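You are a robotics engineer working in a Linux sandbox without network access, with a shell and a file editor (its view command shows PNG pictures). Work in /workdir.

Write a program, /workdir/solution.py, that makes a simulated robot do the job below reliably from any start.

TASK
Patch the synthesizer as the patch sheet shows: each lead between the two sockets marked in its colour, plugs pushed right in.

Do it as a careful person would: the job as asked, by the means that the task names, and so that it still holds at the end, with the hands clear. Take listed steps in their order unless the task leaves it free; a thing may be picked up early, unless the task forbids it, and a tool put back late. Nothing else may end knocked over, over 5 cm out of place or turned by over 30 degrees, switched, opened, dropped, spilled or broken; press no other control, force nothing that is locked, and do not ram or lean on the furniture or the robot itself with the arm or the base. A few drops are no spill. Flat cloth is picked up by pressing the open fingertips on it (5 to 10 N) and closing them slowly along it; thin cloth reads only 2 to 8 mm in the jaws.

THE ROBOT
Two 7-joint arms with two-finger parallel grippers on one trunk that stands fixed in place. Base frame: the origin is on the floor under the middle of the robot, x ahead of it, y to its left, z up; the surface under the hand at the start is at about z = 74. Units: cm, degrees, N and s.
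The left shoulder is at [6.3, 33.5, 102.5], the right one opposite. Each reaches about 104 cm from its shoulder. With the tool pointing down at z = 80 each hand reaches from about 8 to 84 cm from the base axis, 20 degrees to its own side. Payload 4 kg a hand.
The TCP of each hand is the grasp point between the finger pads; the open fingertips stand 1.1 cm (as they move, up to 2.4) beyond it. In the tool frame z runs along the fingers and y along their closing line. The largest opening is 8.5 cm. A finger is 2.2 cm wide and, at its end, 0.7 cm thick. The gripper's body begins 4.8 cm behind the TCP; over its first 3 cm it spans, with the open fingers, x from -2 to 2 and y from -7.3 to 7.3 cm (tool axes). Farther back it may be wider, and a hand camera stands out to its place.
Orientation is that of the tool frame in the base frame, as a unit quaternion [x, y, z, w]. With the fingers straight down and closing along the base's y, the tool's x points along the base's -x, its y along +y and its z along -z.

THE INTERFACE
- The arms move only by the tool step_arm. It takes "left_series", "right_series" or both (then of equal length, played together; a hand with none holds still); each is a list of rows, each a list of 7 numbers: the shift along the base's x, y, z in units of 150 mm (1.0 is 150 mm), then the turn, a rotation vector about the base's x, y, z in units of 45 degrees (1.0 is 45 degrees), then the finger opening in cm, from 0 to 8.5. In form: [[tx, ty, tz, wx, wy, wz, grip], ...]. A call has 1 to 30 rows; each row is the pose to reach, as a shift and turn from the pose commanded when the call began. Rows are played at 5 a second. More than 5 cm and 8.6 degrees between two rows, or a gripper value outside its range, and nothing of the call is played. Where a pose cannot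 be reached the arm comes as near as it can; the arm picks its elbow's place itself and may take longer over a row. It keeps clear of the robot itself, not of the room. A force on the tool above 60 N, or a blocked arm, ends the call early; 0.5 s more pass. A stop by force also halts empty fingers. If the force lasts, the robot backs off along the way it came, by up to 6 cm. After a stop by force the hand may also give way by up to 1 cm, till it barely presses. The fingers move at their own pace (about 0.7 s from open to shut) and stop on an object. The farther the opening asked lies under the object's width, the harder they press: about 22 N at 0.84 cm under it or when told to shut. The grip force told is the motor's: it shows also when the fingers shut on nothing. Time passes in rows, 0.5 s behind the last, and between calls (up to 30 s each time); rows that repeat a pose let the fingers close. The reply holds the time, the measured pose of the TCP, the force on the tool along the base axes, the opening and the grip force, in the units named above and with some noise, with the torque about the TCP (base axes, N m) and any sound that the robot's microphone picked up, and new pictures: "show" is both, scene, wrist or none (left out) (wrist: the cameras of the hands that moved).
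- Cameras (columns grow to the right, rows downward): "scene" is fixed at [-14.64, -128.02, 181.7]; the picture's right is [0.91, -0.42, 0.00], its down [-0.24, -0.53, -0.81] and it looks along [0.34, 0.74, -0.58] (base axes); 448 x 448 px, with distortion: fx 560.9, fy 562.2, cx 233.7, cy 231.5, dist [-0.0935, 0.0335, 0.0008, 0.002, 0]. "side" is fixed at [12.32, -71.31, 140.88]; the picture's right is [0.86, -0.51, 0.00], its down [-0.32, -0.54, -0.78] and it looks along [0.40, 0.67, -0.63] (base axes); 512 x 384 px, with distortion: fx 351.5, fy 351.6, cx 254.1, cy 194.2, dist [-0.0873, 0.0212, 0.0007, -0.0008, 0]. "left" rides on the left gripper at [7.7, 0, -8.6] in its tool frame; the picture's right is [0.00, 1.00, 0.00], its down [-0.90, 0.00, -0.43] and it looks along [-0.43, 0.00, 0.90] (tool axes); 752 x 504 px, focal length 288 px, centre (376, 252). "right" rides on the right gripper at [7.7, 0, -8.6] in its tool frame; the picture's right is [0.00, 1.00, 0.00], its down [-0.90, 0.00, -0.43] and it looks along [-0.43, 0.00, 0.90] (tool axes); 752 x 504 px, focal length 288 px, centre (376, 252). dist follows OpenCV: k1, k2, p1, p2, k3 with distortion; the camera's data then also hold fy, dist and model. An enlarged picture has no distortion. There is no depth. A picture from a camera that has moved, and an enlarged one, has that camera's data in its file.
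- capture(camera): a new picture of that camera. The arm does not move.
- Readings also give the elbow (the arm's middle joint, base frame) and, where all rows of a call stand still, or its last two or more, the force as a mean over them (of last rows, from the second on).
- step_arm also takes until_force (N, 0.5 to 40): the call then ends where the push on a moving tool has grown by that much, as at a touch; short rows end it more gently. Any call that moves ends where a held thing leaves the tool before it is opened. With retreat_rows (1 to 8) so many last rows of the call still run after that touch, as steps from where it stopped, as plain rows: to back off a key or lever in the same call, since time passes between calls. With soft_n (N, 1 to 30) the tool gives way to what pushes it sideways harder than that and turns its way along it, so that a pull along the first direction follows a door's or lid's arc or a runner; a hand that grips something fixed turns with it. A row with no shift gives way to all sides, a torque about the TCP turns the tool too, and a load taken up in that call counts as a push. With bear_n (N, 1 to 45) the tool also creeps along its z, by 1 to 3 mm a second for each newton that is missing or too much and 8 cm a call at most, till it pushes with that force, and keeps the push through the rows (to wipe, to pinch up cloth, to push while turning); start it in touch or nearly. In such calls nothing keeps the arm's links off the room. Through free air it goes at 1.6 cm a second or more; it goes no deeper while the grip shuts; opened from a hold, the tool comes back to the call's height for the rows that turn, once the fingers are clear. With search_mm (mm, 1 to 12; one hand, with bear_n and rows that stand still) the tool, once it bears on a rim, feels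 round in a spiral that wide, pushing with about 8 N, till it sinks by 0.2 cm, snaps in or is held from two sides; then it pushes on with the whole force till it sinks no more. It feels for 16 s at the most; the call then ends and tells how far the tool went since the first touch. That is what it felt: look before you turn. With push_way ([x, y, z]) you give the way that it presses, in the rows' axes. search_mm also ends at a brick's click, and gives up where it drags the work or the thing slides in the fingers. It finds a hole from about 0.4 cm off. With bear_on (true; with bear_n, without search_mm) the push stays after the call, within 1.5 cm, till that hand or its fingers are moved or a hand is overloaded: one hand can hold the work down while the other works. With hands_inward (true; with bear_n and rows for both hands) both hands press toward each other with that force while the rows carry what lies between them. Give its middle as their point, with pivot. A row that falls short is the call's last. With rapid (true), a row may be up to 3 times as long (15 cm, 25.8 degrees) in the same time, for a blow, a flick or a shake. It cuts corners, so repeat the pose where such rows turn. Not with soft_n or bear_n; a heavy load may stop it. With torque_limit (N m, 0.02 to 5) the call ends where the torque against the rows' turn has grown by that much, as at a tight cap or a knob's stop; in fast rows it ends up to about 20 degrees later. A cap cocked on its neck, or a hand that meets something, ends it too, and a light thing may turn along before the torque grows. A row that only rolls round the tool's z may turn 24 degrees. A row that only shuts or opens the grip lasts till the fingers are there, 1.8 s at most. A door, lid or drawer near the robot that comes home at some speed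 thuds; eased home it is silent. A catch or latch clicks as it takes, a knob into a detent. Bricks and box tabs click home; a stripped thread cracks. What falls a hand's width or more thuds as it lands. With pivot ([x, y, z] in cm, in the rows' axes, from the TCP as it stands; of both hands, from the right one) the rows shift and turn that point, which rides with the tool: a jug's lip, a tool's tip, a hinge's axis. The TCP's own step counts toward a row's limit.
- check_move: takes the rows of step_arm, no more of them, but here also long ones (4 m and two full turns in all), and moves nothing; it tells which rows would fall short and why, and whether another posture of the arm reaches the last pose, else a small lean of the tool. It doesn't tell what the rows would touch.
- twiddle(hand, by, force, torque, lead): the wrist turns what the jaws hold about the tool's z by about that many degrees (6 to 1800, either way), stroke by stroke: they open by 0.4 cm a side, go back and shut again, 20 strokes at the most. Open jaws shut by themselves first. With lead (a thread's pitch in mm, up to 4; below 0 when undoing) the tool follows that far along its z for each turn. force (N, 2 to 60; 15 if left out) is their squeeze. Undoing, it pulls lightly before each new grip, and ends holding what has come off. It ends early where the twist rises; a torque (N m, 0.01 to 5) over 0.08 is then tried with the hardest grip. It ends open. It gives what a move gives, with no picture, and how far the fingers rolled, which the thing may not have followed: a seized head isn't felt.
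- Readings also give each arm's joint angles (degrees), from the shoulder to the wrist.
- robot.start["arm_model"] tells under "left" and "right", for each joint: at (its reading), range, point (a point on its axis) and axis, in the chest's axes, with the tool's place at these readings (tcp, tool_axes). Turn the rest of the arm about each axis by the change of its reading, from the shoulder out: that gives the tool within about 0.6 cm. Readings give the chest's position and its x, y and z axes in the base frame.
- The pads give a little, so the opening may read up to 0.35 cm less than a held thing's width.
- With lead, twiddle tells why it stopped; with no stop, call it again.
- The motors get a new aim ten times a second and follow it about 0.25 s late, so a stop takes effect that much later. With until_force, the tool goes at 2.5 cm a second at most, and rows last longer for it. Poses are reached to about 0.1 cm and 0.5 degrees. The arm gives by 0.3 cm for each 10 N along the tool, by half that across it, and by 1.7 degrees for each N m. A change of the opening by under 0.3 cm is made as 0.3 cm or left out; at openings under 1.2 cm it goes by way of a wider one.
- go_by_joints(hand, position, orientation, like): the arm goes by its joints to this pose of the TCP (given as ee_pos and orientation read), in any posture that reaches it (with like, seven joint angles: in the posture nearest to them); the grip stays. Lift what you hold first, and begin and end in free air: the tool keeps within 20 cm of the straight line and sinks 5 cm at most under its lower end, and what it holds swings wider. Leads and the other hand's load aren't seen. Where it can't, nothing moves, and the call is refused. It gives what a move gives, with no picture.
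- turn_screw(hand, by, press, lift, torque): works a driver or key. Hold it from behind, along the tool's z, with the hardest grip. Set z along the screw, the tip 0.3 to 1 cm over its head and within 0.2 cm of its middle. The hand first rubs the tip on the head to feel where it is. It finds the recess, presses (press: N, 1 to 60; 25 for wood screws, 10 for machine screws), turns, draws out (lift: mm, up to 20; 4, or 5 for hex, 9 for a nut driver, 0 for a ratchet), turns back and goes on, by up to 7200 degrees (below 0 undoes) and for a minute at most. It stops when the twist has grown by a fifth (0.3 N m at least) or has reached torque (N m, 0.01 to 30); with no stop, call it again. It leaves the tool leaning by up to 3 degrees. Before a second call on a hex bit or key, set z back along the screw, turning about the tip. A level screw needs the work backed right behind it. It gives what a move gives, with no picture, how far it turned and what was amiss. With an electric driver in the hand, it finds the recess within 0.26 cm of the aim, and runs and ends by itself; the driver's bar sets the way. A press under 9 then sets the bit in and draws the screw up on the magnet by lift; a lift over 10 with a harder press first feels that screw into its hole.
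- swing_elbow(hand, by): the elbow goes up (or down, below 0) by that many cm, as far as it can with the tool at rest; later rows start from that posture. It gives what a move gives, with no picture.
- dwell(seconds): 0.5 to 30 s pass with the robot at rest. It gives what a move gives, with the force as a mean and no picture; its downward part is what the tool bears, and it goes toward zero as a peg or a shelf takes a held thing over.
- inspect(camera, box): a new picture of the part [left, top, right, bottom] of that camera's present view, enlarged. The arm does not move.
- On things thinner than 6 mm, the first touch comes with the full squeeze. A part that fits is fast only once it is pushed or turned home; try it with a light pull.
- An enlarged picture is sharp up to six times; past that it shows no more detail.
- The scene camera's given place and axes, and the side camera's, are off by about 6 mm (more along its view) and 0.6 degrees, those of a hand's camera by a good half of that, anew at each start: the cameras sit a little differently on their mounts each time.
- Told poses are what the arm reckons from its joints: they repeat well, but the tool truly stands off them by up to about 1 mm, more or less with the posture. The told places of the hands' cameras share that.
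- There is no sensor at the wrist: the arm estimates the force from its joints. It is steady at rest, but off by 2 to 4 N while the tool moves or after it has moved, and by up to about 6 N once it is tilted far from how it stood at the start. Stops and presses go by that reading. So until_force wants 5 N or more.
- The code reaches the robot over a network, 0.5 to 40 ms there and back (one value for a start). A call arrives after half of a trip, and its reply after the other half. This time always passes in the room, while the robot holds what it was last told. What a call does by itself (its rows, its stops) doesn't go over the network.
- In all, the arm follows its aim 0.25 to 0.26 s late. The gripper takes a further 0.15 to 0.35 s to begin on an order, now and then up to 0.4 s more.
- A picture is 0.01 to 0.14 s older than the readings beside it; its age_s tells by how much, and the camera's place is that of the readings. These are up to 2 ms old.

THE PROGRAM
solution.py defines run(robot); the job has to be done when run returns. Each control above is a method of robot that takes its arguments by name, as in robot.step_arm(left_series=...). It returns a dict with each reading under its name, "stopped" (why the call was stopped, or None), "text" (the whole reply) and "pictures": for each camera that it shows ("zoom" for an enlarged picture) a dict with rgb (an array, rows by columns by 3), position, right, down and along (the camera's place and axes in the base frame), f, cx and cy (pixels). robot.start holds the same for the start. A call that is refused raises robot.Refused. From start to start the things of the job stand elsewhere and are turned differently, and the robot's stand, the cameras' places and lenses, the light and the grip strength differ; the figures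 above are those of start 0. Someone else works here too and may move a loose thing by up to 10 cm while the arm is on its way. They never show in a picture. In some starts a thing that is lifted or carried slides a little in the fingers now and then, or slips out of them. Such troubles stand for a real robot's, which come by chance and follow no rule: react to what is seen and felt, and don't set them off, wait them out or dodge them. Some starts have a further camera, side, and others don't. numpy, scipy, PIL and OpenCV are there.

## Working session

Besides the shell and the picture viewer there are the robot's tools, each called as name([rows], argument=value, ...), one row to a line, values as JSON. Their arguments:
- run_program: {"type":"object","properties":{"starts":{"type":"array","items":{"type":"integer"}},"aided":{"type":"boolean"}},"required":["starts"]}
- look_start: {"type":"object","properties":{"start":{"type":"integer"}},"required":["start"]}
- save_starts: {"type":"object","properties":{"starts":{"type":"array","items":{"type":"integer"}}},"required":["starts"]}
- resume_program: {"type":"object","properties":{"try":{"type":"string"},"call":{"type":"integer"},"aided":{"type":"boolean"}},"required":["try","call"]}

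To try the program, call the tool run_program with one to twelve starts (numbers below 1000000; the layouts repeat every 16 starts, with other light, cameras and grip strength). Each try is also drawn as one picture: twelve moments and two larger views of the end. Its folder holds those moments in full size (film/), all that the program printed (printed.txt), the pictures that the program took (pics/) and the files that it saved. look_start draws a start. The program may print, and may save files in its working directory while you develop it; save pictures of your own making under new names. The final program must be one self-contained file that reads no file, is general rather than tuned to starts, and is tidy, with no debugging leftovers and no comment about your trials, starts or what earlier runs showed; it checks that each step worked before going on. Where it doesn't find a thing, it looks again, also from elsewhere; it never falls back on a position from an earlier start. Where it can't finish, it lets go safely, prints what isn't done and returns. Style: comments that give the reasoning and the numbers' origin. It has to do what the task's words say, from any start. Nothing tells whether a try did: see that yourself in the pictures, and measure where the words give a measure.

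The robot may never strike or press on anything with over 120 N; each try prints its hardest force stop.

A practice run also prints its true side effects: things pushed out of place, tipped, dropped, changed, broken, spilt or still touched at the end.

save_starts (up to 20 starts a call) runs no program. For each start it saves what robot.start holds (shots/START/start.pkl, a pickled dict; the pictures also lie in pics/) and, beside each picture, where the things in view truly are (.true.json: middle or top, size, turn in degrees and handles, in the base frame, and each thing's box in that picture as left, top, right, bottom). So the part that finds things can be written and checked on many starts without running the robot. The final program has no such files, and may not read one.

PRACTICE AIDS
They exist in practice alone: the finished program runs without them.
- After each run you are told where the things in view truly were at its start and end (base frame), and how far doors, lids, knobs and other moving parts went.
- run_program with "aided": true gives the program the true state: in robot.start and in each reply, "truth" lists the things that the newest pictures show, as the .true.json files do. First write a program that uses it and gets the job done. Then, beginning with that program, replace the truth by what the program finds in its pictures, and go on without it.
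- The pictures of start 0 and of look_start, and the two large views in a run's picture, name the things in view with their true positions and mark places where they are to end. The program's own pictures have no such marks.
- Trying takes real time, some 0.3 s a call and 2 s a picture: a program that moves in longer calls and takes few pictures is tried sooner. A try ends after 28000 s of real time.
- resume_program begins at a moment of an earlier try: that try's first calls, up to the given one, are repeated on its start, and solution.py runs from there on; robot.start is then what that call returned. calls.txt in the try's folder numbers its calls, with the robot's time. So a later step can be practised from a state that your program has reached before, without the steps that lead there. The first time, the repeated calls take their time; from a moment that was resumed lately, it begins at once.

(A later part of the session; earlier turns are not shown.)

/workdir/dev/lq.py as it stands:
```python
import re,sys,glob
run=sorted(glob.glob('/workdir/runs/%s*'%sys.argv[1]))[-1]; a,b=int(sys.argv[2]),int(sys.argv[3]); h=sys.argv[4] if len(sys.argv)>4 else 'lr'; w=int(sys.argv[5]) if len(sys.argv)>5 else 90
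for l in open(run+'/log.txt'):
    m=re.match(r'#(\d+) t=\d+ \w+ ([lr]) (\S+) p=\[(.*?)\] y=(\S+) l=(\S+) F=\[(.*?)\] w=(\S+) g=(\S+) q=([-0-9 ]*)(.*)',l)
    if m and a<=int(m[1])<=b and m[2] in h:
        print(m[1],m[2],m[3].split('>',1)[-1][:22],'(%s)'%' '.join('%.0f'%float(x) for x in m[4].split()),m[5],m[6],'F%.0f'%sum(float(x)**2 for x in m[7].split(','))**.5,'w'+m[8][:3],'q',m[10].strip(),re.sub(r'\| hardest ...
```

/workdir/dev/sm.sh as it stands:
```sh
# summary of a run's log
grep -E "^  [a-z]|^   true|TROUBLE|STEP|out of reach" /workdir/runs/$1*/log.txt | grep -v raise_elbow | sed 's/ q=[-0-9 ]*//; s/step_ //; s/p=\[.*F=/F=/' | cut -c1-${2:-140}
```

```bash
cd /workdir/dev; cat p5_hand.py
```

```text
# ---------------------------------------------------------------------------
# The hands
# ---------------------------------------------------------------------------
class Rig:
    """The robot with its newest readings."""

    def __init__(self, robot):
        self.robot = robot
        self.readings = robot.start
        self.sounds = ""        # what the microphone picked up in the last move

    def call(self, control, **arguments):
        try:
            reply = getattr(self.robot, control)(**arguments)
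        except self.robot.Refused as refusal:
            raise Trouble(f"{control} was refused: {refusal}") from refusal
        if "left_ee_pos" in reply:
            self.readings = reply
            self.sounds += " ".join(line for line in reply["text"].splitlines() if "heard" in line)
        return reply

    def heard(self, sound):
        return sound in self.sounds

    def play(self, rows, **options):
        series = {f"{hand.name}_series": np.array(own, float).tolist()
                  for hand, own in rows.items()}
        reply = self.call("step_arm", **series, **options)
        for hand in rows:
            hand.last_yaw = hand.yaw
        return reply

    def move(self, goals, pace=3.0, touch=None, spare=0.0):
        """Take one hand or both straight to their poses, at `pace` cm a row at
        most. With `touch` (N) a contact may end the move; then False is returned.
        A hand that falls short gets one more try, and must then be within
        `spare` cm and three times as many degrees."""
        self.sounds = ""
        for _ in range(2):
            outcome = self.glide(goals, pace, touch)
            if outcome != "short":
                return outcome == "there"
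        for hand, goal in goals.items():
            if (abs(hand.pose() - goal) > spare * np.array([1, 1, 1, 3, 3])).any():
                raise Trouble("a hand fell short of its pose")
        return True

    def glide(self, goals, pace, touch):
        """One try of a move, which ends "there", "touched" or "short"."""
        ways = {hand: (hand.pose(), goal - hand.pose()) for hand, goal in goals.items()}
        # Rows may be 8.6 degrees apart. The ends are eased to keep a hanging
        # plug from swinging, which makes the middle 1.5 times as fast.
        count = 1 + int(1.5 * max(max(np.linalg.norm(way[:3]) / pace, np.linalg.norm(way[3:]) / 7.5)
                                  for _, way in ways.values()))
        share = np.arange(1, count + 1) / count
        options = {"until_force": touch} if touch else {}
        # 22 rows turn by less than half a turn, so the rotation vectors do not flip.
        for part in np.array_split(share ** 2 * (3 - 2 * share), -(-count // 22)):
            reply = self.play({hand: hand.rows_to(start + np.outer(part, way))
                               for hand, (start, way) in ways.items()}, **options)
            if reply["stopped"]:
                if touch and "force" in reply["stopped"]:
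                    return "touched"
                raise Trouble(f"a move was stopped: {reply['stopped']}")
            for hand, (start, way) in ways.items():
                if np.linalg.norm(way[:3]) > 7 or np.linalg.norm(way[3:]) > 20:
                    hand.mind_elbow()
            for hand, (start, way) in ways.items():
                gap = hand.pose() - start - part[-1] * way
                # Under a push the arm gives by some 0.4 cm for each 10 N.
                if np.linalg.norm(gap[:3]) > 1.0 + (touch or 0) / 20 or abs(gap[3:]).max() > 4:
                    LOG('  short', hand.name, (start + way).round(1), gap.round(1))
                    return "short"
        return "there"


def finger_drop(lean):
    """How far the shut fingertips' lower corner lies below the TCP."""
    return FINGERTIP * np.cos(np.radians(lean)) + 1.1 * np.sin(np.radians(abs(lean)))


class Hand:
    """One hand with its camera. The closing line always stays level, so a pose
    is a position, a yaw and a lean. The yaw is counted on through full turns,
    because the wrist has a stop."""

    def __init__(self, rig, name):
        self.rig, self.name = rig, name
        self.mount = np.zeros(6)
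        self.held = None        # the plug in its fingers, in the tool frame
        self.grip = min(8.5, self.reading("gripper_width"))
        self.shoulder = np.array([6.3, 33.5 if name == "left" else -33.5, 102.5])
        last_joint = self.reading("joint angles")[6]
        self.last_yaw = (bearing(self.position - self.shoulder) + 180
                         + (-last_joint if name == "left" else last_joint))

    def reading(self, what):
        return self.rig.readings[f"{self.name}_{what}"]

    @property
    def position(self):
        return np.array(self.reading("ee_pos"), float)

    @property
    def axes(self):
        return Rotation.from_quat(self.reading("orientation")).as_matrix()

    @property
    def yaw(self):
        return wrap(bearing(self.axes[:, 1]) - 90, self.last_yaw - 180)

    @property
    def lean(self):
        return float(np.degrees(np.arctan2(self.axes[:, 2] @ heading(self.yaw), -self.axes[2, 2])))

    @property
    def opening(self):
        return self.reading("gripper_width")

    @property
    def force(self):
        return float(np.linalg.norm(self.reading("ft_force")))

    @property
    def plug(self):
        return self.held.out_of(self.position, self.axes)

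    @property
    def lowest(self):
        """The height of the fingertips, or of the held plug's tip if that is lower."""
        fingers = self.position[2] - finger_drop(self.lean)
        return fingers if self.held is None else min(fingers, self.plug.tip[2])

    def hold(self, plug, gripped_at):
        """The pads have centred the plug and laid it flat between them."""
        seen = plug.into(self.position, self.axes)
        axis = unit(seen.axis * (1, 0, 1))
        self.held = Plug(seen.at(gripped_at) * (1, 0, 1) + gripped_at * axis, axis)

    def within_reach(self, pose):
        """The pose, drawn toward or away from the shoulder as far as the elbow needs."""
        arm = pose[:3] - HAND_LENGTH * attitude(*pose[3:])[:, 2] - self.shoulder
        length = np.linalg.norm(arm)
        return pose + np.append(arm * (np.clip(length, *WRIST_REACH) / length - 1), (0, 0))

    def reaches(self, pose):
        return np.allclose(self.within_reach(pose), pose)

    def wound(self, yaw, position):
        """`yaw` counted so that the wrist can take it at `position`. Its stop
        lies where the camera stands between the hand and the shoulder."""
        return wrap(yaw, bearing(np.asarray(position) - self.shoulder))

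    def eased(self, yaw, position):
        """`yaw`, kept 45 degrees off the wrist's stop. Near that stop the arm
        helps out with its shoulder, which only works well while the hand is low."""
        stop = bearing(np.asarray(position) - self.shoulder)
        return float(np.clip(yaw, stop + 45, stop + 315))

    def pose(self, position=None, yaw=None, lean=None):
        """Five numbers; what is left out stays as it is."""
        return np.array([*(self.position if position is None else position),
                         self.yaw if yaw is None else yaw, self.lean if lean is None else lean])

    def rows_to(self, poses):
        here, axes = self.position, self.axes
        turns = [Rotation.from_matrix(attitude(*pose[3:]) @ axes.T) for pose in poses]
        return [[*(pose[:3] - here) / 15, *rotation.as_rotvec(degrees=True) / 45, self.grip]
                for pose, rotation in zip(poses, turns)]

    def move(self, position=None, yaw=None, lean=None, **options):
        return self.rig.move({self: self.pose(position, yaw, lean)}, **options)

    def go(self, pose, **options):
        return self.rig.move({self: pose}, **options)

    def travel(self, position, yaw, lean=0.0):
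        """A move in free air, as near to the place as the arm reaches. Long turns
        are made upright, because a hand that leans away from the shoulder runs
        into the stop of joint 6."""
        yaw = self.wound(yaw, position)
        poses = [self.pose(position, yaw, lean)]
        if abs(yaw - self.yaw) > 100:
            poses = [self.pose(lean=0), self.pose(position, yaw, 0)] + poses
        for pose in poses:
            pose = self.within_reach(pose)
            if abs(pose - self.pose()).max() > 0.5:
                self.go(pose, spare=4)

    def shift(self, by, **options):
        return self.move(self.position + by, **options)

    def set_grip(self, opening):
        """Five resting rows cover the gripper's delay and its travel."""
        self.grip = opening
        self.rest(5)
        return self.opening

    def let_go(self):
        """Opening to 2.5 cm frees a barrel without touching its neighbours."""
        self.held = None
        self.set_grip(2.5)

    def rest(self, count, **options):
        return self.rig.play({self: [[0, 0, 0, 0, 0, 0, self.grip]] * count}, **options)

    def mind_elbow(self):
        """Over many moves the elbow drifts sideways, until a joint meets its stop.
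        Right above the line from shoulder to wrist it is far from all stops.
        While the wrist is nearly straight a swing would flip it, so it waits."""
        wrist = self.position - HAND_LENGTH * self.axes[:, 2]
        sideways = unit(np.cross(UP, wrist - self.shoulder))
        drift = abs((self.reading("elbow") - self.shoulder) @ sideways)
        if drift > 6 and abs(self.reading("joint angles")[5]) > 30:
            self.rig.call("swing_elbow", hand=self.name, by=20)

    def unwind(self):
        """While the upper arm stands upright, joints 1 and 3 can wind up against
        each other by half a turn, and then they soon meet their stops. They turn
        back if the elbow goes round the upright on its outer side and is raised
        where joint 2 keeps its sign: near the shoulder for minus, far for plus."""
        if abs(self.reading("joint angles")[2]) > 80:
            self.travel(self.shoulder + (36, 0, 10), 180)
            self.rig.call("swing_elbow", hand=self.name, by=-3)
            self.move(self.shoulder + (22 if self.reading("joint angles")[1] < 0 else 50, 0, 10))
            self.rig.call("swing_elbow", hand=self.name, by=20)

    def aim(self, point, yaw, lean, distance):
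        """Look at a point from a distance. It comes to lie 12 degrees off the
        tool's axis, in the part of the picture that the fingers leave free."""
        slope = np.radians(lean + 12)
        camera = point + distance * (np.cos(slope) * UP - np.sin(slope) * heading(yaw))
        self.travel(camera - attitude(yaw, lean) @ CAMERA_PLACE, yaw, lean)
        return self.look()

    def look(self):
        return View(self.rig.call("capture", camera=self.name)["pictures"][self.name], self.mount)

    def look_closely(self, point, radius):
        """An enlarged picture of `radius` cm round a point."""
        camera = self.position + self.axes @ CAMERA_PLACE
        # The camera's axes and lens in the tool frame, from the task.
        right, down, along = ((point - camera) @ self.axes) @ np.array(
            [[0, -0.9, -0.43], [1, 0, 0], [0, -0.43, 0.9]])
        along = max(along, 1.0)
        half = np.clip(288 * radius / along, 42, 250)
        u = np.clip(376 + 288 * right / along, 1.3 * half, 752 - 1.3 * half)
        v = np.clip(252 + 288 * down / along, half, 504 - half)
        box = [int(u - 1.3 * half), int(v - half), int(u + 1.3 * half), int(v + half)]
        return View(self.rig.call("inspect", camera=self.name, box=box)["pictures"]["zoom"],
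                    self.mount)
```

```bash
cd /workdir/dev; python3 tl.py 046 | sed 's/pick ho1 catch P1 /~/; s/ho2 P2 /~/' | tr -d '\n' | sed 's#/046#\n046#g' | cut -c1-2500; grep "sheet \[" ../runs/046_start*/log.txt
```

```text
046_start54 survey   YELLOW: ~p ~p   GREEN: ~noring p ~p   RED: ~s p ~p   BLUE: ~noring p ~p   PURPLE: ~front3.42 noring s p ~p inspect g2 ok
046_start56 survey   YELLOW: ~p ~p   GREEN: pick ho1 [#138 lead is caught on something] ho1 turned38 catch P1 p ~p   RED: ~p ~p   BLUE: ~noring p ~p   PURPLE: ~p ~p inspect moved0.3 g7 g2 g2 ok
046_start61 survey   YELLOW: ~front4.70 [#92 pin did not touch panel where it should] P1 front1.46 p ~p   GREEN: ~noring p ~p   RED: ~s p ~p   BLUE: ~noring s p ~p   PURPLE: ~noring p ~p inspect g2 g1 ok
046_start64 survey   YELLOW: ~p ~p   GREEN: ~noring p ~p   RED: ~p ~p   BLUE: ~noring s p ~p   PURPLE: ~noring p ~p inspect g3 g2 ok
046_start66 survey   YELLOW: ~p ~p   GREEN: ~noring p ~p   RED: ~p ~p   BLUE: ~noring p ~p   PURPLE: ~front3.26 noring s p ~p inspect g2 ok
046_start69 survey   YELLOW: ~p ~s p   GREEN: ~s p ~p   RED: ~noring s p ~s p   BLUE: ~noring p ~p   PURPLE: ~p ~p inspect g1 ok
046_start70 survey   YELLOW: ~p ~p   GREEN: ~p ~p   RED: ~s p ~s p [#292 plug did not snap in] unplug {#307 pop} catch P1 p ho2 P2 p   BLUE: ~noring p ~p   PURPLE: ~p ~p inspect g1 g1 ok
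046_start72 survey   YELLOW: ~s p ~p   GREEN: pick ho1 [#138 lead is caught on something] ho1 turned66 [#149 plug has turned too far in fingers] ho1 [#157 plug has turned too far in fingers] start_afresh pick [#179 no loose plug was found] pick [#193 no loose plug was found] pick [#207 no loose plug was found] start_afresh pick [#221 no loose plug was found] pick [#235 no loose plug was found] pick [#249 no loose plug was found] start_afresh pick [#263 no loose plug was found] pick [#277 no loose plug was found] pick [#291 no loose plug was found] start_afresh   RED: ~s p ~p   BLUE: ~s p UNHOOK0 ~p   PURPLE: ~s p ~p inspect g1 ok   GREEN: pick [#565 no loose plug was found] pick [#579 no loose plug was found] pick [#593 no loose plug was found] start_afresh pick [#607 no loose plug was found] pick [#621 no loose plug was found] pick [#635 no loose plug was found] start_afresh pick [#649 no loose plug was found] pick [#663 no loose plug was found] pick [#679 no loose plug was found] start_afresh pick [#694 no loose plug was found] pick [#708 no loose plug was found] pick [#723 no loose plug was found] start_afresh inspect ok pick [#745 no loose plug was found] pick [#759 no loose plug was found] pick [#773 no loose plug was found] start_afresh pick [#787 no loose plug was found] pick [#801 no loose plug was found] pick [#815 no loose plug was found] start_afresh pick [#829 no loose plug was found] pick [#843 no loose plug was found] pick [#859 no loose plug was found] start_afresh pick [#873 no loose plug was found] pick [#888 no loose plug was found] pick [#903 no loose plug was found] start_afresh inspect g1 ok
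046_start74 survey   YELLOW: ~s p ~p   GREEN: ~noring s p ~p   RED: ~p ~p   BLUE: ~noring p ~s p   PURPLE: ~frontNone p ~p inspect g1 g1 g1 ok
046_start77 survey   YELLOW: ~p ~p   GREEN: ~noring p ~p   RED: ~p ~p   BLUE: ~noring p ~p   PURPLE: ~noring p ~p inspect g1 ok
046_start79 survey   YELLOW: ~p ~p   GREEN: ~noring p ~s p   RED: ~p ~p   BLUE: ~noring p ~p   PURPLE: ~noring p ~p inspect g1 ok
046_start80 survey   YELLOW: ~p ~p   GREEN: ~p ~p   RED: ~p ~p   BLUE: ~noring p ~p   PURPLE: ~p ~p inspect g3 ok
../runs/046_start54/log.txt:  sheet [61.3   5.49 74.  ] 4.0813291878880165 set()
../runs/046_start56/log.txt:  sheet [67.23 -9.44 74.  ] 16.242422340127845 set()
../runs/046_start61/log.txt:  sheet [62.16  0.92 74.  ] 6.771965948516325 set()
../runs/046_start61/log.txt:  sheet [62.65  1.44 73.98] 6.7836454787630345 set()
../runs/046_start64/log.txt:  sheet [67.2  -6.47 74.  ] 7.4630453048640115 set()
../runs/046_start66/log.txt:  sheet [64.67 -9.16 74.  ] 1.0102511340668485 set()
../runs/046_start69/log.txt:  sheet [61.47 13.88 74.  ] 2.167945235138049 set()
../runs/046_start70/log.txt:  sheet [60.4   4.86 74.  ] 4.6016322566679975 set()
../runs/046_start72/log.txt:  sheet [67.75 -9.57 74.  ] 16.525529084625987 set()
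../runs/046_start74/log.txt:  sheet [58.03  8.18 74.  ] -14.068893398855268 set()
../runs/046_start77/log.txt:  sheet [62.61  1.53 74.  ] 6.5616727948444975 set()
../runs/046_start77/log.txt:  sheet [62.68  1.5  73.99] 6.595968199137658 set()
../runs/046_start79/log.txt:  sheet [72.83  0.66 74.  ] 17.42467377294959 set()
../runs/046_start80/log.txt:  sheet [67.68 -6.34 74.  ] 7.942376155448145 set()
```

View /workdir/runs/046_start72/film.png

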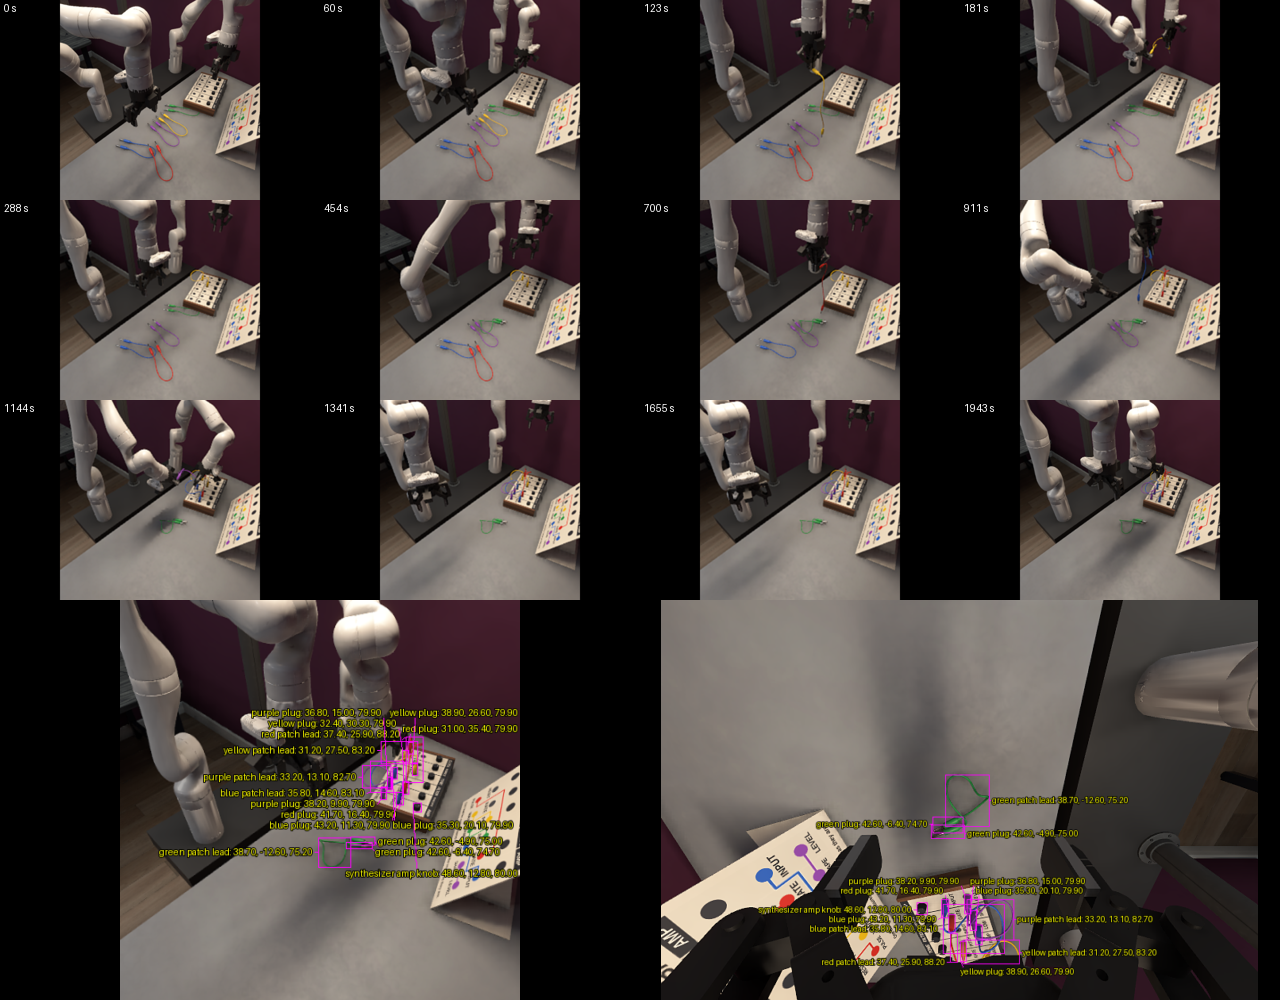

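```bash
cd /workdir/dev; python3 lq.py ../runs/046_start72 124 196 lr 230
```

```text
124 l glide (34 34 115) 110 -0 F1 w2.4 q 8 -4 10 91 0 93 72 
125 r glide (38 -21 106) 180 -5 F1 w8.5 q 17 2 -5 101 2 72 -23 
127 r glide (34 -12 105) -87 -3 F1 w2.2 q 20 6 -15 100 -1 73 58 
128 r glide (30 -4 104) 7 0 F1 w2.2 q 25 12 -32 96 7 74 129 
129 r glide (30 -9 95) 7 -0 F1 w2.2 q 20 14 -30 113 8 55 133 
131 r glide (29 1 94) 7 -0 F2 w2.2 q 35 23 -28 101 13 60 119 
133 r glide (30 -4 83) 31 0 F2 w2.2 q 28 32 -30 118 25 37 137 
134 r glide>mind_elbow (30 -4 83) 31 0 F2 w2.2 q 35 30 -20 118 17 35 144 right hand out of reach, approached as far as the arm can: row 1
135 r glide (30 -4 79) 31 -0 F2 w2.2 q 37 35 -18 119 21 29 142 
136 r glide (30 -4 77) 31 0 F2 w2.2 q 39 38 -15 120 23 25 139 
137 r grasp>set_grip>rest (30 -4 77) 31 0 F2 w0.6 q 39 38 -15 120 23 25 139 
138 r glide (36 -4 99) 10 -0 F3 w0.6 q 28 19 -21 96 7 67 140 stopped in row 12 (right hand): force
139 l back_off>rest (34 34 115) 110 -0 F3 w2.4 q 8 -4 10 91 1 93 72 
140 r back_off>rest (36 -4 99) 10 0 F4 w0.6 q 28 19 -21 96 7 67 140 
141 r glide (40 -4 115) -4 -0 F2 w0.6 q 29 20 -18 65 6 96 130 
142 r glide (40 -6 114) -73 -0 F1 w0.6 q 34 17 -7 69 2 94 66 
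143 r glide (40 -8 113) 159 0 F1 w0.6 q 47 15 15 74 -4 91 -54 
144 r glide (40 -9 112) 90 0 F2 w0.6 q 53 14 25 77 -6 90 -119 
145 r glide (40 -9 112) 90 45 F3 w0.6 q 30 6 30 104 -50 77 -76 
146 l glide (45 2 120) 90 -45 F3 w4.0 q 14 12 2 80 -45 80 82 
148 l glide (35 2 121) 90 -45 F4 w4.0 q 16 -1 -1 95 -44 75 81 
150 l back_off>rest (35 2 121) 90 -45 F4 w4.0 q 16 -1 -1 95 -44 76 81 
151 r back_off>rest (40 -9 112) 90 45 F3 w0.6 q 30 6 30 104 -50 77 -76 
152 r glide (40 -9 114) 90 0 F2 w0.6 q 54 14 26 73 -6 94 -119 
153 r glide (40 -9 112) 90 45 F2 w0.6 q 32 6 32 104 -50 77 -76 
154 l glide (45 5 115) 90 -60 F3 w4.0 q 6 14 4 100 -64 77 111 
156 l glide (35 5 115) 90 -60 F4 w4.0 q 6 1 3 116 -64 74 112 
158 l back_off>rest (35 5 115) 90 -60 F4 w4.0 q 6 2 3 116 -64 75 112 
159 r back_off>rest (40 -9 112) 90 45 F3 w0.6 q 32 6 32 104 -50 77 -76 
160 l glide (34 34 115) 110 0 F2 w4.0 q -0 -4 2 91 0 93 73 
161 r glide (40 -9 115) 90 -0 F1 w0.6 q 52 15 24 72 -6 95 -119 
162 r glide (50 -9 112) 150 0 F1 w0.6 q 36 27 16 59 -7 95 -53 
163 r glide (50 -9 104) 150 0 F1 w0.6 q 37 28 15 72 -7 81 -53 
164 r glide (41 -9 81) 150 0 F4 w0.6 q 42 34 11 109 -11 37 -54 stopped in row 13 (right hand): force
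165 r glide (41 -9 81) 150 0 F4 w0.6 q 42 35 11 109 -10 38 -54 stopped in row 5 (right hand): force
166 r let_go>set_grip>rest (41 -9 81) 150 0 F2 w2.4 q 42 35 11 108 -10 38 -54 
167 r glide (41 -9 109) 150 0 F2 w2.4 q 44 16 14 80 -4 85 -61 
168 r glide (39 -8 106) 150 -5 F1 w8.5 q 50 13 12 89 2 76 -69 
170 r glide (38 -21 106) 180 -5 F2 w8.5 q 37 2 15 102 2 72 -22 
172 r glide (35 -38 106) 150 -5 F2 w8.5 q 27 -8 30 110 7 72 -28 
174 r glide (41 -4 106) 130 -5 F1 w8.5 q 48 20 7 78 3 82 -92 
176 r glide (52 -24 106) -160 -5 F1 w8.5 q 12 19 1 80 -1 76 10 
178 r glide (39 14 106) 130 -5 F1 w8.5 q 62 40 10 46 -1 96 -104 
180 l back_off>rest (34 34 115) 110 0 F5 w4.0 q -0 -4 2 91 0 93 73 
181 r back_off>rest (39 14 107) 130 -5 F1 w8.5 q 62 40 10 46 -1 96 -104 
182 r glide (39 -8 106) 150 -5 F1 w8.5 q 47 13 8 89 3 77 -69 
184 r glide (38 -21 106) 180 -5 F3 w8.5 q 33 1 11 102 2 72 -22 
186 r glide (34 -38 106) 150 -5 F2 w8.5 q 18 -7 24 109 5 73 -26 
188 r glide (41 -4 106) 130 -5 F1 w8.5 q 47 20 5 78 4 82 -93 
190 r glide (52 -24 106) -160 -5 F2 w8.5 q 11 19 -0 80 -0 76 9 
192 r glide (39 14 107) 130 -5 F1 w8.5 q 60 40 7 45 1 97 -105 
194 l back_off>rest (34 34 115) 110 0 F2 w4.0 q -0 -4 2 91 0 93 73 
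195 r back_off>rest (39 14 107) 130 -5 F1 w8.5 q 60 40 6 45 1 97 -105 
196 r glide (39 -8 106) 150 -5 F1 w8.5 q 44 13 5 89 3 76 -70 
```

```bash
cd /workdir/dev; cat p3_plug.py; ls ../runs/046_start72/pics | sed -n 1,70p | tr '\n' ' '
```

```text
# ---------------------------------------------------------------------------
# Colours and plugs
# ---------------------------------------------------------------------------
# Hue windows (degrees) after white balance, alike for print and plastic. The
# gaps leave out wood and orange cloth (15 to 30) and plum paint (310 to 340).
HUES = {"red": (-10, 11), "yellow": (35, 62), "green": (105, 165),
        "blue": (203, 243), "purple": (262, 299)}

# The coloured part's outline as two convex pieces of (distance from tip, radius).
PROFILE = ([(3.0, 0.62), (3.1, 0.70), (6.05, 0.70), (6.3, 0.60), (6.6, 0.42)],
           [(6.3, 0.46), (7.4, 0.28)])
BARREL_MIDDLE = 4.7
WIDE_GATES = (1.0, 0.5, 0.25, 0.12)     # for a fit that may start 1 cm off


def colour_masks(view):
    """A mask of each lead colour. Table, panel and gripper are grey, so the
    median of the unsaturated pixels tells the camera's cast."""
    if not hasattr(view, "masks"):
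        rgb = cv2.GaussianBlur(view.rgb.astype(np.float32), (0, 0), 0.7) / 255
        hsv = cv2.cvtColor(rgb, cv2.COLOR_RGB2HSV)
        grey = rgb[(hsv[..., 1] < 0.3) & (hsv[..., 2] > 0.2)]
        if len(grey) > 1000:
            rgb = rgb / np.median(grey / grey.mean(1, keepdims=True), 0)
        hue, saturation, value = cv2.split(cv2.cvtColor(rgb, cv2.COLOR_RGB2HSV))
        chroma = saturation * value
        view.masks = {}
        for colour, (low, high) in HUES.items():
            own = chroma * ((wrap(hue, -30) > low) & (wrap(hue, -30) < high) & (saturation > 0.2))
            # Cutting at 0.4 of the chroma close by puts the edge in the same
            # place in bright light, in shadow and in a blurred picture.
            nearby = cv2.dilate(own, disc(5))
            strong = cv2.dilate(((saturation > 0.36) & (own > 0.07)).astype(np.uint8), disc(3))
            view.masks[colour] = ((own > 0.4 * nearby) & (strong > 0)).astype(np.uint8)
    return view.masks


class Plug:
    """A plug's tip and the unit vector from its tail toward its tip."""

    def __init__(self, tip, axis):
        self.tip = np.array(tip, float)
        self.axis = unit(axis)

    def at(self, distance):
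        return self.tip - distance * self.axis

    def middle(self):
        return self.at(BARREL_MIDDLE)

    def into(self, position, axes):
        return Plug((self.tip - position) @ axes, self.axis @ axes)

    def out_of(self, position, axes):
        return Plug(position + axes @ self.tip, axes @ self.axis)

    def turned(self, pivot, rotation):
        return Plug(pivot + rotation @ (self.tip - pivot), rotation @ self.axis)

    def sideways(self):
        first = unit(np.cross(self.axis, np.eye(3)[np.argmin(abs(self.axis))]))
        return first, np.cross(self.axis, first)


def outline_gap(view, plug, pixels):
    """How far pixels lie outside (+) or inside (-) the plug's outline, in cm."""
    fan = np.linspace(0, 2 * np.pi, 32, endpoint=False)
    first, second = plug.sideways()
    circle = np.outer(np.cos(fan), first) + np.outer(np.sin(fan), second)
    gaps = []
    for piece in PROFILE:
        points = view.project(np.concatenate([plug.at(s) + r * circle for s, r in piece]))
        hull = points[cv2.convexHull(points.astype(np.float32), returnPoints=False).ravel()]
        edges = np.roll(hull, -1, 0) - hull
        normals = edges[:, ::-1] * (1, -1) / (np.linalg.norm(edges, axis=1)[:, None] + 1e-9)
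        gaps.append((pixels @ normals.T - (hull * normals).sum(1)).max(1))
    depth = (plug.middle() - view.position) @ view.axes[:, 2]
    return np.minimum(*gaps) * depth / view.f


def edge_pixels(view, colour, around, radius):
    """Points on the colour's outline within `radius` cm of the ray to `around`."""
    mask = ndimage.binary_fill_holes(
        cv2.morphologyEx(colour_masks(view)[colour], cv2.MORPH_CLOSE, disc(1)))
    rows, columns = np.nonzero(mask[:, 1:] != mask[:, :-1])
    upright = np.column_stack([columns + 0.5, rows])
    rows, columns = np.nonzero(mask[1:] != mask[:-1])
    pixels = np.concatenate([upright, np.column_stack([columns, rows + 0.5])])
    rays = view.ray(pixels)
    rays /= np.linalg.norm(rays, axis=1)[:, None]
    return pixels[np.linalg.norm(np.cross(rays, around - view.position), axis=1) < radius]


def outline_share(view, colour, plug):
    """The share of the barrel that shows the colour, and of a band round it that does not."""
    side = unit(np.cross(plug.axis, plug.middle() - view.position))
    mask = colour_masks(view)[colour].astype(np.float32)
    along = -np.linspace(3.4, 5.9, 12)
    inside = view.sample(mask, lattice(plug.tip, side, plug.axis, np.linspace(-.5, .5, 7), along))
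    beside = view.sample(mask, lattice(plug.tip, side, plug.axis, np.array([-.95, .95]), along))
    return float(inside.mean()), float(1 - beside.mean())


def fit_plug(views, colour, guess, prior, gates=(0.6, 0.3, 0.15)):
    """Fit the outline to one or more pictures. `prior(plug)` gives further
    misfits in standard deviations. Returns the plug and a score up to 1."""
    edges = [edge_pixels(view, colour, guess.middle(), 3.6) for view in views]
    first, second = guess.sideways()

    def plug_of(x):
        axis = unit(guess.axis + x[3] * first + x[4] * second)
        return Plug(guess.middle() + x[:3] + BARREL_MIDDLE * axis, axis)

    x = np.zeros(5)
    for gate in gates:
        near = [pixels[abs(outline_gap(view, plug_of(x), pixels)) < gate]
                for view, pixels in zip(views, edges)]
        if min(len(pixels) for pixels in near) < 20:
            return guess, 0.0
        near = [pixels[::len(pixels) // 250 + 1] for pixels in near]

        def misfit(x):
            plug = plug_of(x)
            parts = [prior(plug)]
            for view, pixels in zip(views, near):
                gaps = outline_gap(view, plug, pixels)
                # Edges far off the outline (cables, fingers) fade out. A whole
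                # outline weighs like 30 independent points good to 0.03 cm.
                faded = gaps / np.sqrt(1 + (3 * gaps / gate) ** 2)
                parts.append(faded / 0.03 * np.sqrt(30 / len(pixels)))
            return np.concatenate(parts)

        x = least_squares(misfit, x, jac=lambda x: slopes(misfit, x), max_nfev=15).x
    plug = plug_of(x)
    scores = []
    for view, pixels in zip(views, edges):
        gaps = abs(outline_gap(view, plug, pixels))
        filled, clear = outline_share(view, colour, plug)
        scores.append(filled * clear * (gaps < 0.07).sum() / max(1, (gaps < 0.25).sum()))
    return plug, min(scores)


def slopes(function, x, step=2e-3):
    """A Jacobian by steps large enough to pass over the outline's facets."""
    here = function(x)
    return np.column_stack([(function(x + step * e) - here) / step for e in np.eye(len(x))])


def lying(level, height=0.1, slope=0.03):
    """The prior for a plug that lies flat on the surface at `level`."""
    return lambda plug: np.array([(plug.middle()[2] - level - BARREL_RADIUS) / height,
                                  plug.axis[2] / slope])


def barrels(view, colour, centre, across, along, reach):
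    """Where the colour is as thick as a barrel, taken as lying in the plane
    through `centre`; a rough plug for each place, pointing either way."""
    scale = 10
    steps = np.arange(-reach, reach, 1 / scale)
    mask = colour_masks(view)[colour].astype(np.float32)
    flat = view.sample(mask, lattice(centre, across, along, steps, steps)) > 0.5
    # Highlights leave holes in the colour, of up to 0.5 square cm.
    gaps, _ = ndimage.label(~flat)
    flat |= np.bincount(gaps.ravel())[gaps] < 0.5 * scale ** 2
    flat = cv2.morphologyEx(flat.astype(np.uint8), cv2.MORPH_CLOSE, disc(1))
    labels, count = ndimage.label(cv2.distanceTransform(flat, cv2.DIST_L2, 5) > 0.45 * scale)
    for k in range(1, count + 1):
        rows, columns = np.nonzero(labels == k)
        if 0.15 < len(rows) / scale ** 2 < 9:
            core = np.outer(steps[columns], across) + np.outer(steps[rows], along)
            axis = np.linalg.svd(core - core.mean(0), full_matrices=False)[2][0]
            middle = centre + core.mean(0)
            yield [Plug(middle + BARREL_MIDDLE * way, way) for way in (axis, -axis)]


def find_plugs(view, colour, level, near, reach):
    """Plugs of a colour within `reach` of `near`, taken as lying at `level`;
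    a list of (score, plug)."""
    centre = np.array([near[0], near[1], level + BARREL_RADIUS])
    found = []
    for guesses in barrels(view, colour, centre, heading(0), heading(90), reach):
        # The barrel's square end is the pin's; its tapered end runs into the cable.
        fits = [fit_plug([view], colour, guess, lying(level, 0.5, 0.1), gates=(0.5, 0.2))
                for guess in guesses]
        plug, score = max(fits, key=lambda fit: fit[1] + 0.3 * cable_share(view, colour, fit[0]))
        if score > 0.3:
            found.append((score, plug))
    return found


def barrel_front(view, colour, plug):
    """How far from the supposed tip the colour begins along the plug's near
    side, or None if no barrel shows there. Unlike the outline's width, this
    edge stays sharp in the shade between the fingers."""
    side = unit(np.cross(plug.axis, plug.middle() - view.position))
    near = plug.tip + (BARREL_RADIUS - 0.05) * np.cross(plug.axis, side)
    along = np.arange(0.5, PLUG_END, 0.02)
    mask = colour_masks(view)[colour].astype(np.float32)
    strip = view.sample(mask, lattice(near, side, plug.axis, np.linspace(-0.2, 0.2, 5), -along))
    # The barrel is the first stretch of colour that is 0.8 cm long.
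    solid = ndimage.binary_opening(strip.mean(1) > 0.5, np.ones(40))
    # Seen from behind, the barrel's bevel puts the edge 0.08 cm farther back.
    return float(along[solid.argmax()]) - 0.08 if solid.any() and not solid[0] else None


def find_hanging(views, colour, guess, reach):
    """The plug that hangs within `reach` of the point `guess`, from two views,
    and its score. A kink in the cable may hold it askew."""
    rays = [[unit(pair[0].middle() - view.position)
             for pair in barrels(view, colour, guess, unit(np.cross(UP, guess - view.position)),
                                 UP, reach)] for view in views]
    axes = [-UP] + [unit(heading(way) - UP) for way in range(0, 360, 60)]
    best = (None, 0.0)
    for axis, (first, second) in itertools.product(axes, itertools.product(*rays)):
        baseline = views[1].position - views[0].position
        lengths = np.linalg.lstsq(np.column_stack([first, -second]), baseline, rcond=None)[0]
        middle = views[0].position + lengths[0] * first
        miss = np.linalg.norm(views[1].position + lengths[1] * second - middle)
        if miss < 1.5 and np.linalg.norm(middle - guess) < reach and best[1] < 0.7:
            fit = fit_plug(views, colour, Plug(middle + BARREL_MIDDLE * axis, axis),
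                           lambda plug: plug.axis[:2], gates=WIDE_GATES)
            best = max(best, fit, key=lambda fit: fit[1])
    return best


def seated(hole):
    """A plug that is right in."""
    return Plug(hole - PIN_END * UP, -UP)


def stands_in(view, colour, hole):
    return outline_share(view, colour, seated(hole))[0] > 0.55


def cable_share(view, colour, plug):
    """How much of the tail shows the colour, less how much of the pin does."""
    mask = colour_masks(view)[colour].astype(np.float32)
    side = unit(np.cross(plug.axis, plug.middle() - view.position))
    across = np.linspace(-0.15, 0.15, 3)
    tail, pin = (view.sample(mask, lattice(plug.tip, side, plug.axis, across, -np.linspace(*s, 8)))
                 for s in ((6.9, 7.8), (1.4, 2.4)))
    return float(tail.max(1).mean() - pin.max(1).mean())

000_left.json 000_left.png 000_right.json 000_right.png 000_scene.json 000_scene.png 000_side.json 000_side.png 012_left.json 012_left.png 014_left.json 014_left.png 029_left.json 029_left.png 031_left.json 031_left.png 034_left.json 034_left.png 036_left.json 036_left.png 043_right.json 043_right.png 045_right.json 045_right.png 049_right.json 049_right.png 051_right.json 051_right.png 057_zoom.json 057_zoom.png 059_zoom.json 059_zoom.png 075_zoom.json 075_zoom.png 077_zoom.json 077_zoom.png 091_zoom.json 091_zoom.png 093_zoom.json 093_zoom.png 102_left.json 102_left.png 103_zoom.json 103_zoom.png 107_zoom.json 107_zoom.png 124_zoom.json 124_zoom.png 128_zoom.json 128_zoom.png 138_left.json 138_left.png 139_zoom.json 139_zoom.png 141_zoom.json 141_zoom.png 156_right.json 156_right.png 160_zoom.json 160_zoom.png 162_zoom.json 162_zoom.png 180_zoom.json 180_zoom.png 182_zoom.json 182_zoom.png 189_zoom.json 189_zoom.png 191_zoom.json 191_zoom.png 
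```

```bash
cd /workdir/dev; cat zz.py; grep -n "PIC\|found\|plug \[\|handing" ../runs/046_start72/log.txt | sed -n 28,52p | cut -c1-200; python3 zz.py 046_start72 126,130,132,147,149,169 3 480
```

```text
import sys
from ut import *
P=runpics(sys.argv[1]); sel=sys.argv[2]
if ':' in sel:
    a,b=[int(x) for x in sel.split(':')]; ks=[k for k in P if a<=k<=b]
else: ks=[int(k) for k in sel.split(',')]
cols=int(sys.argv[3]) if len(sys.argv)>3 else 4; w=int(sys.argv[4]) if len(sys.argv)>4 else 340
mont([P[k][0] for k in ks],cols,w,int(w*.77),labels=[str(k)+' '+P[k][1].split('>')[-2].split()[-1] if '>' in P[k][1] else k for k in ks])
139:#114 PIC left attempt>plug_second>insert>sight_socket>look_closely
156:#126 PIC right pick>seek>scan>aim>look
157:  found [(0.89, array([28.48, -4.65, 74.06]), -152), (0.89, array([26.3 , -1.12, 73.84]), -153)]
161:#130 PIC right attempt>pick>grasp>look_closely
163:#132 PIC right attempt>pick>grasp>look_closely
164:  plug [28.8  -5.07 74.7 ] [-0.85 -0.52 -0.  ] 0.8973509933774835
183:#147 PIC left attempt>hand_over_first>take_over>sight_given>look_closely
185:#149 PIC left attempt>hand_over_first>take_over>sight_given>look_closely
186:  handing [-0.14 -0.23  1.94] 65.52412573862723 0.9516806722689075
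195:#155 PIC left attempt>hand_over_first>take_over>sight_given>look_closely
197:#157 PIC left attempt>hand_over_first>take_over>sight_given>look_closely
198:  handing [-0.22  0.01 -0.03] 1.1507328018327931 0.8918918918918919
214:#169 PIC right pick>seek>scan>aim>look
215:  found []
217:#171 PIC right pick>seek>scan>aim>look
218:  found []
220:#173 PIC right pick>seek>scan>aim>look
221:  found []
223:#175 PIC right pick>seek>scan>aim>look
224:  found []
226:#177 PIC right pick>seek>scan>aim>look
227:  found []
229:#179 PIC right pick>seek>scan>aim>look
230:  found []
231:TROUBLE green no loose plug was found
```

View /workdir/tmp/v.png

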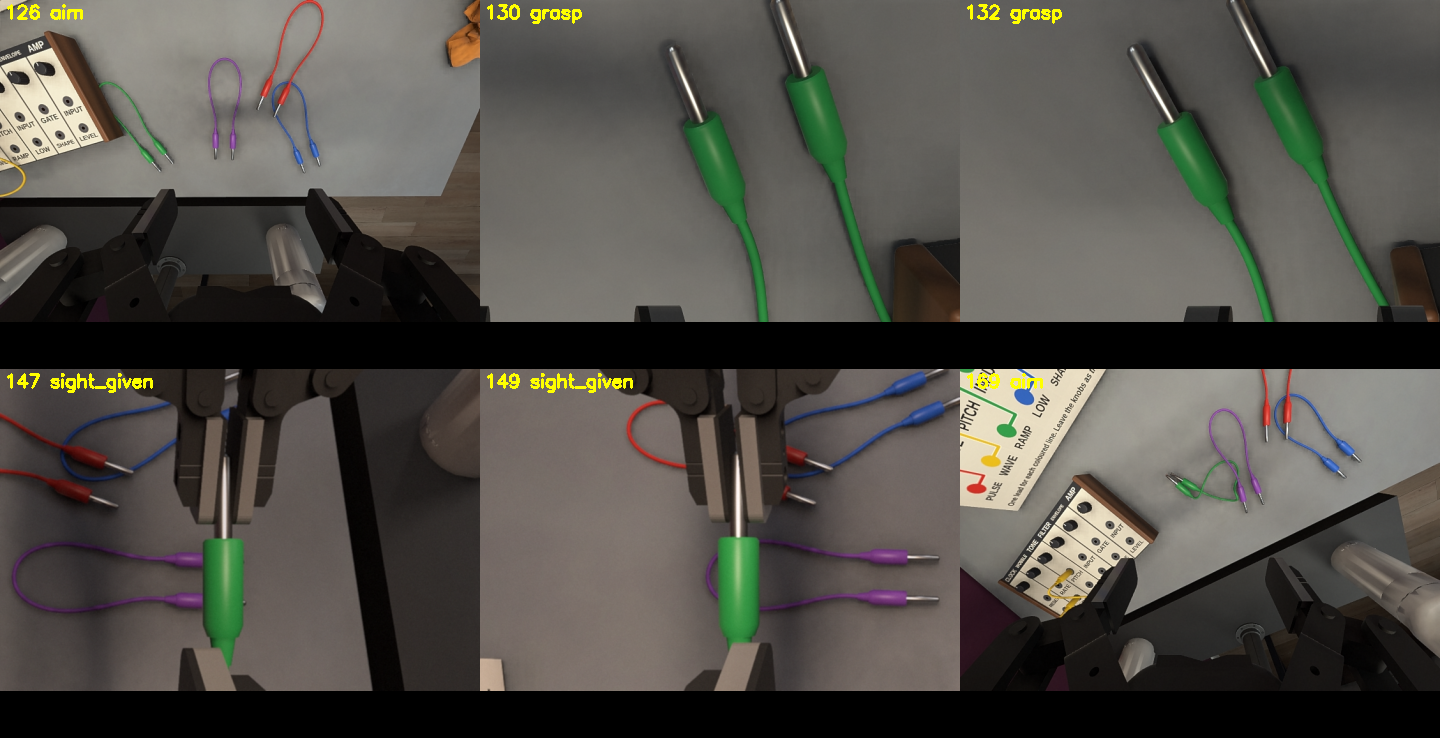

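```bash
cd /workdir/dev; awk '/^#27[0-9] /,/^#300 /' ../runs/046_start70/log.txt | cut -c1-260 | sed 's/attempt>//; s/ q=[-0-9 ]*//' | head -50; grep -B1 "front" ../runs/046_start61/log.txt | head -6; grep -B1 "front 3.4" ../runs/046_start54/log.txt; grep -B1 "front 3.2" ../runs/046_start66/log.txt;  grep -B1 "front None" ../runs/046_start74/log.txt; cat p1_geom.py | head -70
```

```text
#270 t=621 step_ l take_over>glide p=[ 35.05  27.51 105.43] y=90 l=-25 F=[2.9, 1.9, -1.4] w=4.05 g=0.1
#271 t=622 step_ l take_over>glide p=[ 34.83  25.34 100.92] y=90 l=-25 F=[2.6, 1.0, 1.1] w=4.05 g=0.1
#272 t=624 step_ l take_over>glide p=[34.98 24.14 98.27] y=90 l=-25 F=[3.1, 1.6, 0.7] w=4.05 g=0.0
#273 t=626 step_ l hand_over_second>take_over>set_grip>rest p=[34.98 24.14 98.27] y=90 l=-25 F=[3.2, 1.8, 1.1] w=1.36 g=39.0
#274 t=629 step_ r take_over>let_go>set_grip>rest p=[35.01 19.82 95.17] y=90 l=45 F=[0.3, 2.3, -0.6] w=2.49 g=0.1
#275 t=630 step_ r shift>glide p=[ 34.94  14.86 100.14] y=90 l=45 F=[-0.6, 1.9, -1.1] w=2.49 g=0.1
#276 t=635 step_ r travel>glide p=[ 41.63 -27.07 107.94] y=90 l=0 F=[-0.2, 2.4, -0.3] w=2.49 g=0.1
STEP red plug_second
#277 t=641 step_ l plug_second>glide p=[41.99 13.18 94.14] y=58 l=-0 F=[0.2, 0.9, 1.9] w=1.36 g=38.1
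#278 PIC left plug_second>follow_panel>look
  panel 0.024309789566944823
#279 PIC left plug_second>check_grip>look_closely
  front 3.000000000000002
#280 t=645 step_ l plug_second>glide p=[41.77 12.88 88.69] y=58 l=20 F=[0.3, 0.7, 1.8] w=1.36 g=38.9
#281 t=646 swing l plug_second>glide>mind_elbow p=[41.79 12.88 88.72] y=58 l=20 F=[0.5, 1.1, 1.4] w=1.36 g=39.4left hand out of reach, approached as far as the arm can: row 1
#282 PIC left plug_second>insert>sight_socket>look_closely
  ring [-0.04  0.06  0.  ]
#283 t=648 step_ l feel_tip>glide p=[40.82 11.54 86.88] y=58 l=20 F=[0.9, 0.1, -1.0] w=1.36 g=38.1
#284 t=650 step_ l shift>glide p=[40.9  11.5  86.17] y=58 l=20 F=[1.2, 1.3, 1.0] w=1.36 g=38.8stopped in row 9 (left hand): force
  touch [ 0.22  0.35 -0.46] [1.86 0.   6.25]
#285 t=651 step_ l shift>glide p=[40.82 11.57 86.98] y=58 l=20 F=[-0.8, 1.5, -1.1] w=1.36 g=38.6
#286 t=652 step_ l insert>glide p=[41.55 12.58 86.73] y=58 l=20 F=[-0.8, -2.7, 1.4] w=1.36 g=38.2
#287 t=655 step_ l shift>glide p=[41.5  12.59 85.73] y=58 l=20 F=[0.9, 1.5, 1.6] w=1.36 g=39.4stopped in row 11 (left hand): force
  depth 0.44051530415953266
#288 t=672 step_ l plug_second>insert>rest p=[40.9  12.74 85.57] y=58 l=20 F=[-0.2, -5.2, 10.4] w=1.36 g=39.2the left tool went since the first touch: [-0.62, 0.16, -0.15]
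  searched 0.6080821745365199 [-0.58  0.03 -0.61]
#289 t=677 step_ l push>glide p=[41.02 13.15 81.96] y=58 l=20 F=[2.0, 2.4, 11.2] w=1.36 g=38.9
  pushed 4.215032182159874
#290 t=679 step_ l insert>push_home>set_grip>rest p=[41.04 13.15 81.98] y=58 l=20 F=[-0.6, -0.3, 3.6] w=2.53 g=0.1
#291 t=680 step_ l push_home>glide p=[41.24 12.49 84.24] y=58 l=21 F=[0.1, 1.4, 0.3] w=2.53 g=0.2
#292 t=682 step_ l insert>push_home>set_grip>rest p=[41.26 12.51 84.24] y=58 l=21 F=[-0.3, -0.1, 0.6] w=0.0 g=28.7
TROUBLE red the plug did not snap in
STEP back_off
#293 t=684 step_ l back_off>rest p=[41.26 12.51 84.24] y=58 l=21 F=[-0.3, -0.2, 0.6] w=0.0 g=28.5
#294 t=686 step_ l back_off>let_go>set_grip>rest p=[41.26 12.51 84.23] y=58 l=21 F=[-0.3, -0.1, 0.5] w=2.49 g=0.1
#295 t=687 step_ r back_off>rest p=[ 41.64 -27.03 108.05] y=90 l=0 F=[-0.2, 2.0, -0.8] w=2.49 g=0.1
#296 t=690 step_ l shift>glide p=[40.32 11.01 88.94] y=58 l=21 F=[1.1, 2.0, -0.3] w=2.49 g=0.2
#297 t=696 step_ l withdraw>glide p=[ 40.34  11.03 103.13] y=58 l=21 F=[0.5, -0.2, -1.7] w=2.49 g=0.1
STEP red unplug
#298 t=697 step_ l travel>glide p=[ 40.39  11.04 103.18] y=58 l=-0 F=[0.7, 1.5, 0.5] w=2.99 g=0.0
#299 t=701 step_ l travel>glide p=[ 39.64  23.68 103.17] y=128 l=-0 F=[2.5, -1.4, -0.4] w=2.99 g=0.0
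#300 t=704 step_ l travel>glide p=[ 38.94  34.84 103.2 ] y=-171 l=0 F=[0.2, -2.3, -0.1] w=2.99 g=0.2
#86 PIC left attempt>plug_first>check_grip>look_closely
  front 4.700000000000004
--
#99 PIC left attempt>plug_first>check_grip>look_closely
  front 1.4600000000000009
--
#409 PIC left attempt>plug_first>check_grip>look_closely
  front 3.4200000000000026
#406 PIC left attempt>plug_first>check_grip>look_closely
  front 3.2600000000000025
#407 PIC left attempt>plug_first>check_grip>look_closely
  front None
import collections
import itertools

import cv2
import numpy as np
from scipy import ndimage
from scipy.optimize import least_squares
from scipy.spatial.transform import Rotation

# ---------------------------------------------------------------------------
# Sizes (cm), measured on rectified close-ups of the things themselves
# ---------------------------------------------------------------------------
TABLE_Z = 74.0              # from the task; only the first guess
PANEL_HEIGHT = 5.2          # the panel above the table
COLUMNS, COLUMN_PITCH, ROW_PITCH = 6, 5.3, 5.2
SOCKETS = [(c, r) for r in (0, 1) for c in range(COLUMNS)]   # row 0 is in front
RING_RADIUS = 0.94          # the dark ring printed round each socket
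KNOB_ROW, KNOB_HEIGHT = 10.8, 1.8   # the knobs: behind the front row, above the panel
CASE = (-4.0, 30.5, -3.9, 15.9)     # left, right, front, back, from socket (0, 0)

# A plug, along its axis from the tip: steel pin, coloured barrel, tapered tail.
PIN_END, BARREL_END, PLUG_END = 3.0, 6.2, 7.4
PIN_RADIUS, BARREL_RADIUS, CABLE_RADIUS = 0.31, 0.7, 0.2
CABLE_LENGTH = 29.0

FINGERTIP = 2.4             # nearly shut fingertips beyond the TCP (from the task)
CAMERA_PLACE = np.array([7.7, 0.0, -8.6])   # in the tool frame (from the task)

HAND_LENGTH = 31.0          # wrist joint to TCP (from the arm model)
# Shoulder to wrist: links of 42.1 and 31.4 give 24.3 to 73.5 between the elbow's stops.
WRIST_REACH = (26.0, 71.0)

UP = np.array([0.0, 0.0, 1.0])


class Trouble(Exception):
    """A step did not work; the caller looks again and retries."""


class Stuck(Exception):
    """Any further move could do harm, so the job ends here."""


# ---------------------------------------------------------------------------
# Geometry
# ---------------------------------------------------------------------------
def unit(v):
    v = np.asarray(v, float)
    return v / np.linalg.norm(v)


def heading(degrees):
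    return np.array([np.cos(np.radians(degrees)), np.sin(np.radians(degrees)), 0.0])


def bearing(v):
    return float(np.degrees(np.arctan2(v[1], v[0])))


def wrap(degrees, lowest=-180.0):
    return (degrees - lowest) % 360.0 + lowest


def turn(axis, degrees):
    return Rotation.from_rotvec(unit(axis) * np.radians(degrees)).as_matrix()


def angle_between(a, b):
    return float(np.degrees(np.arccos(np.clip(unit(a) @ unit(b), -1, 1))))
```

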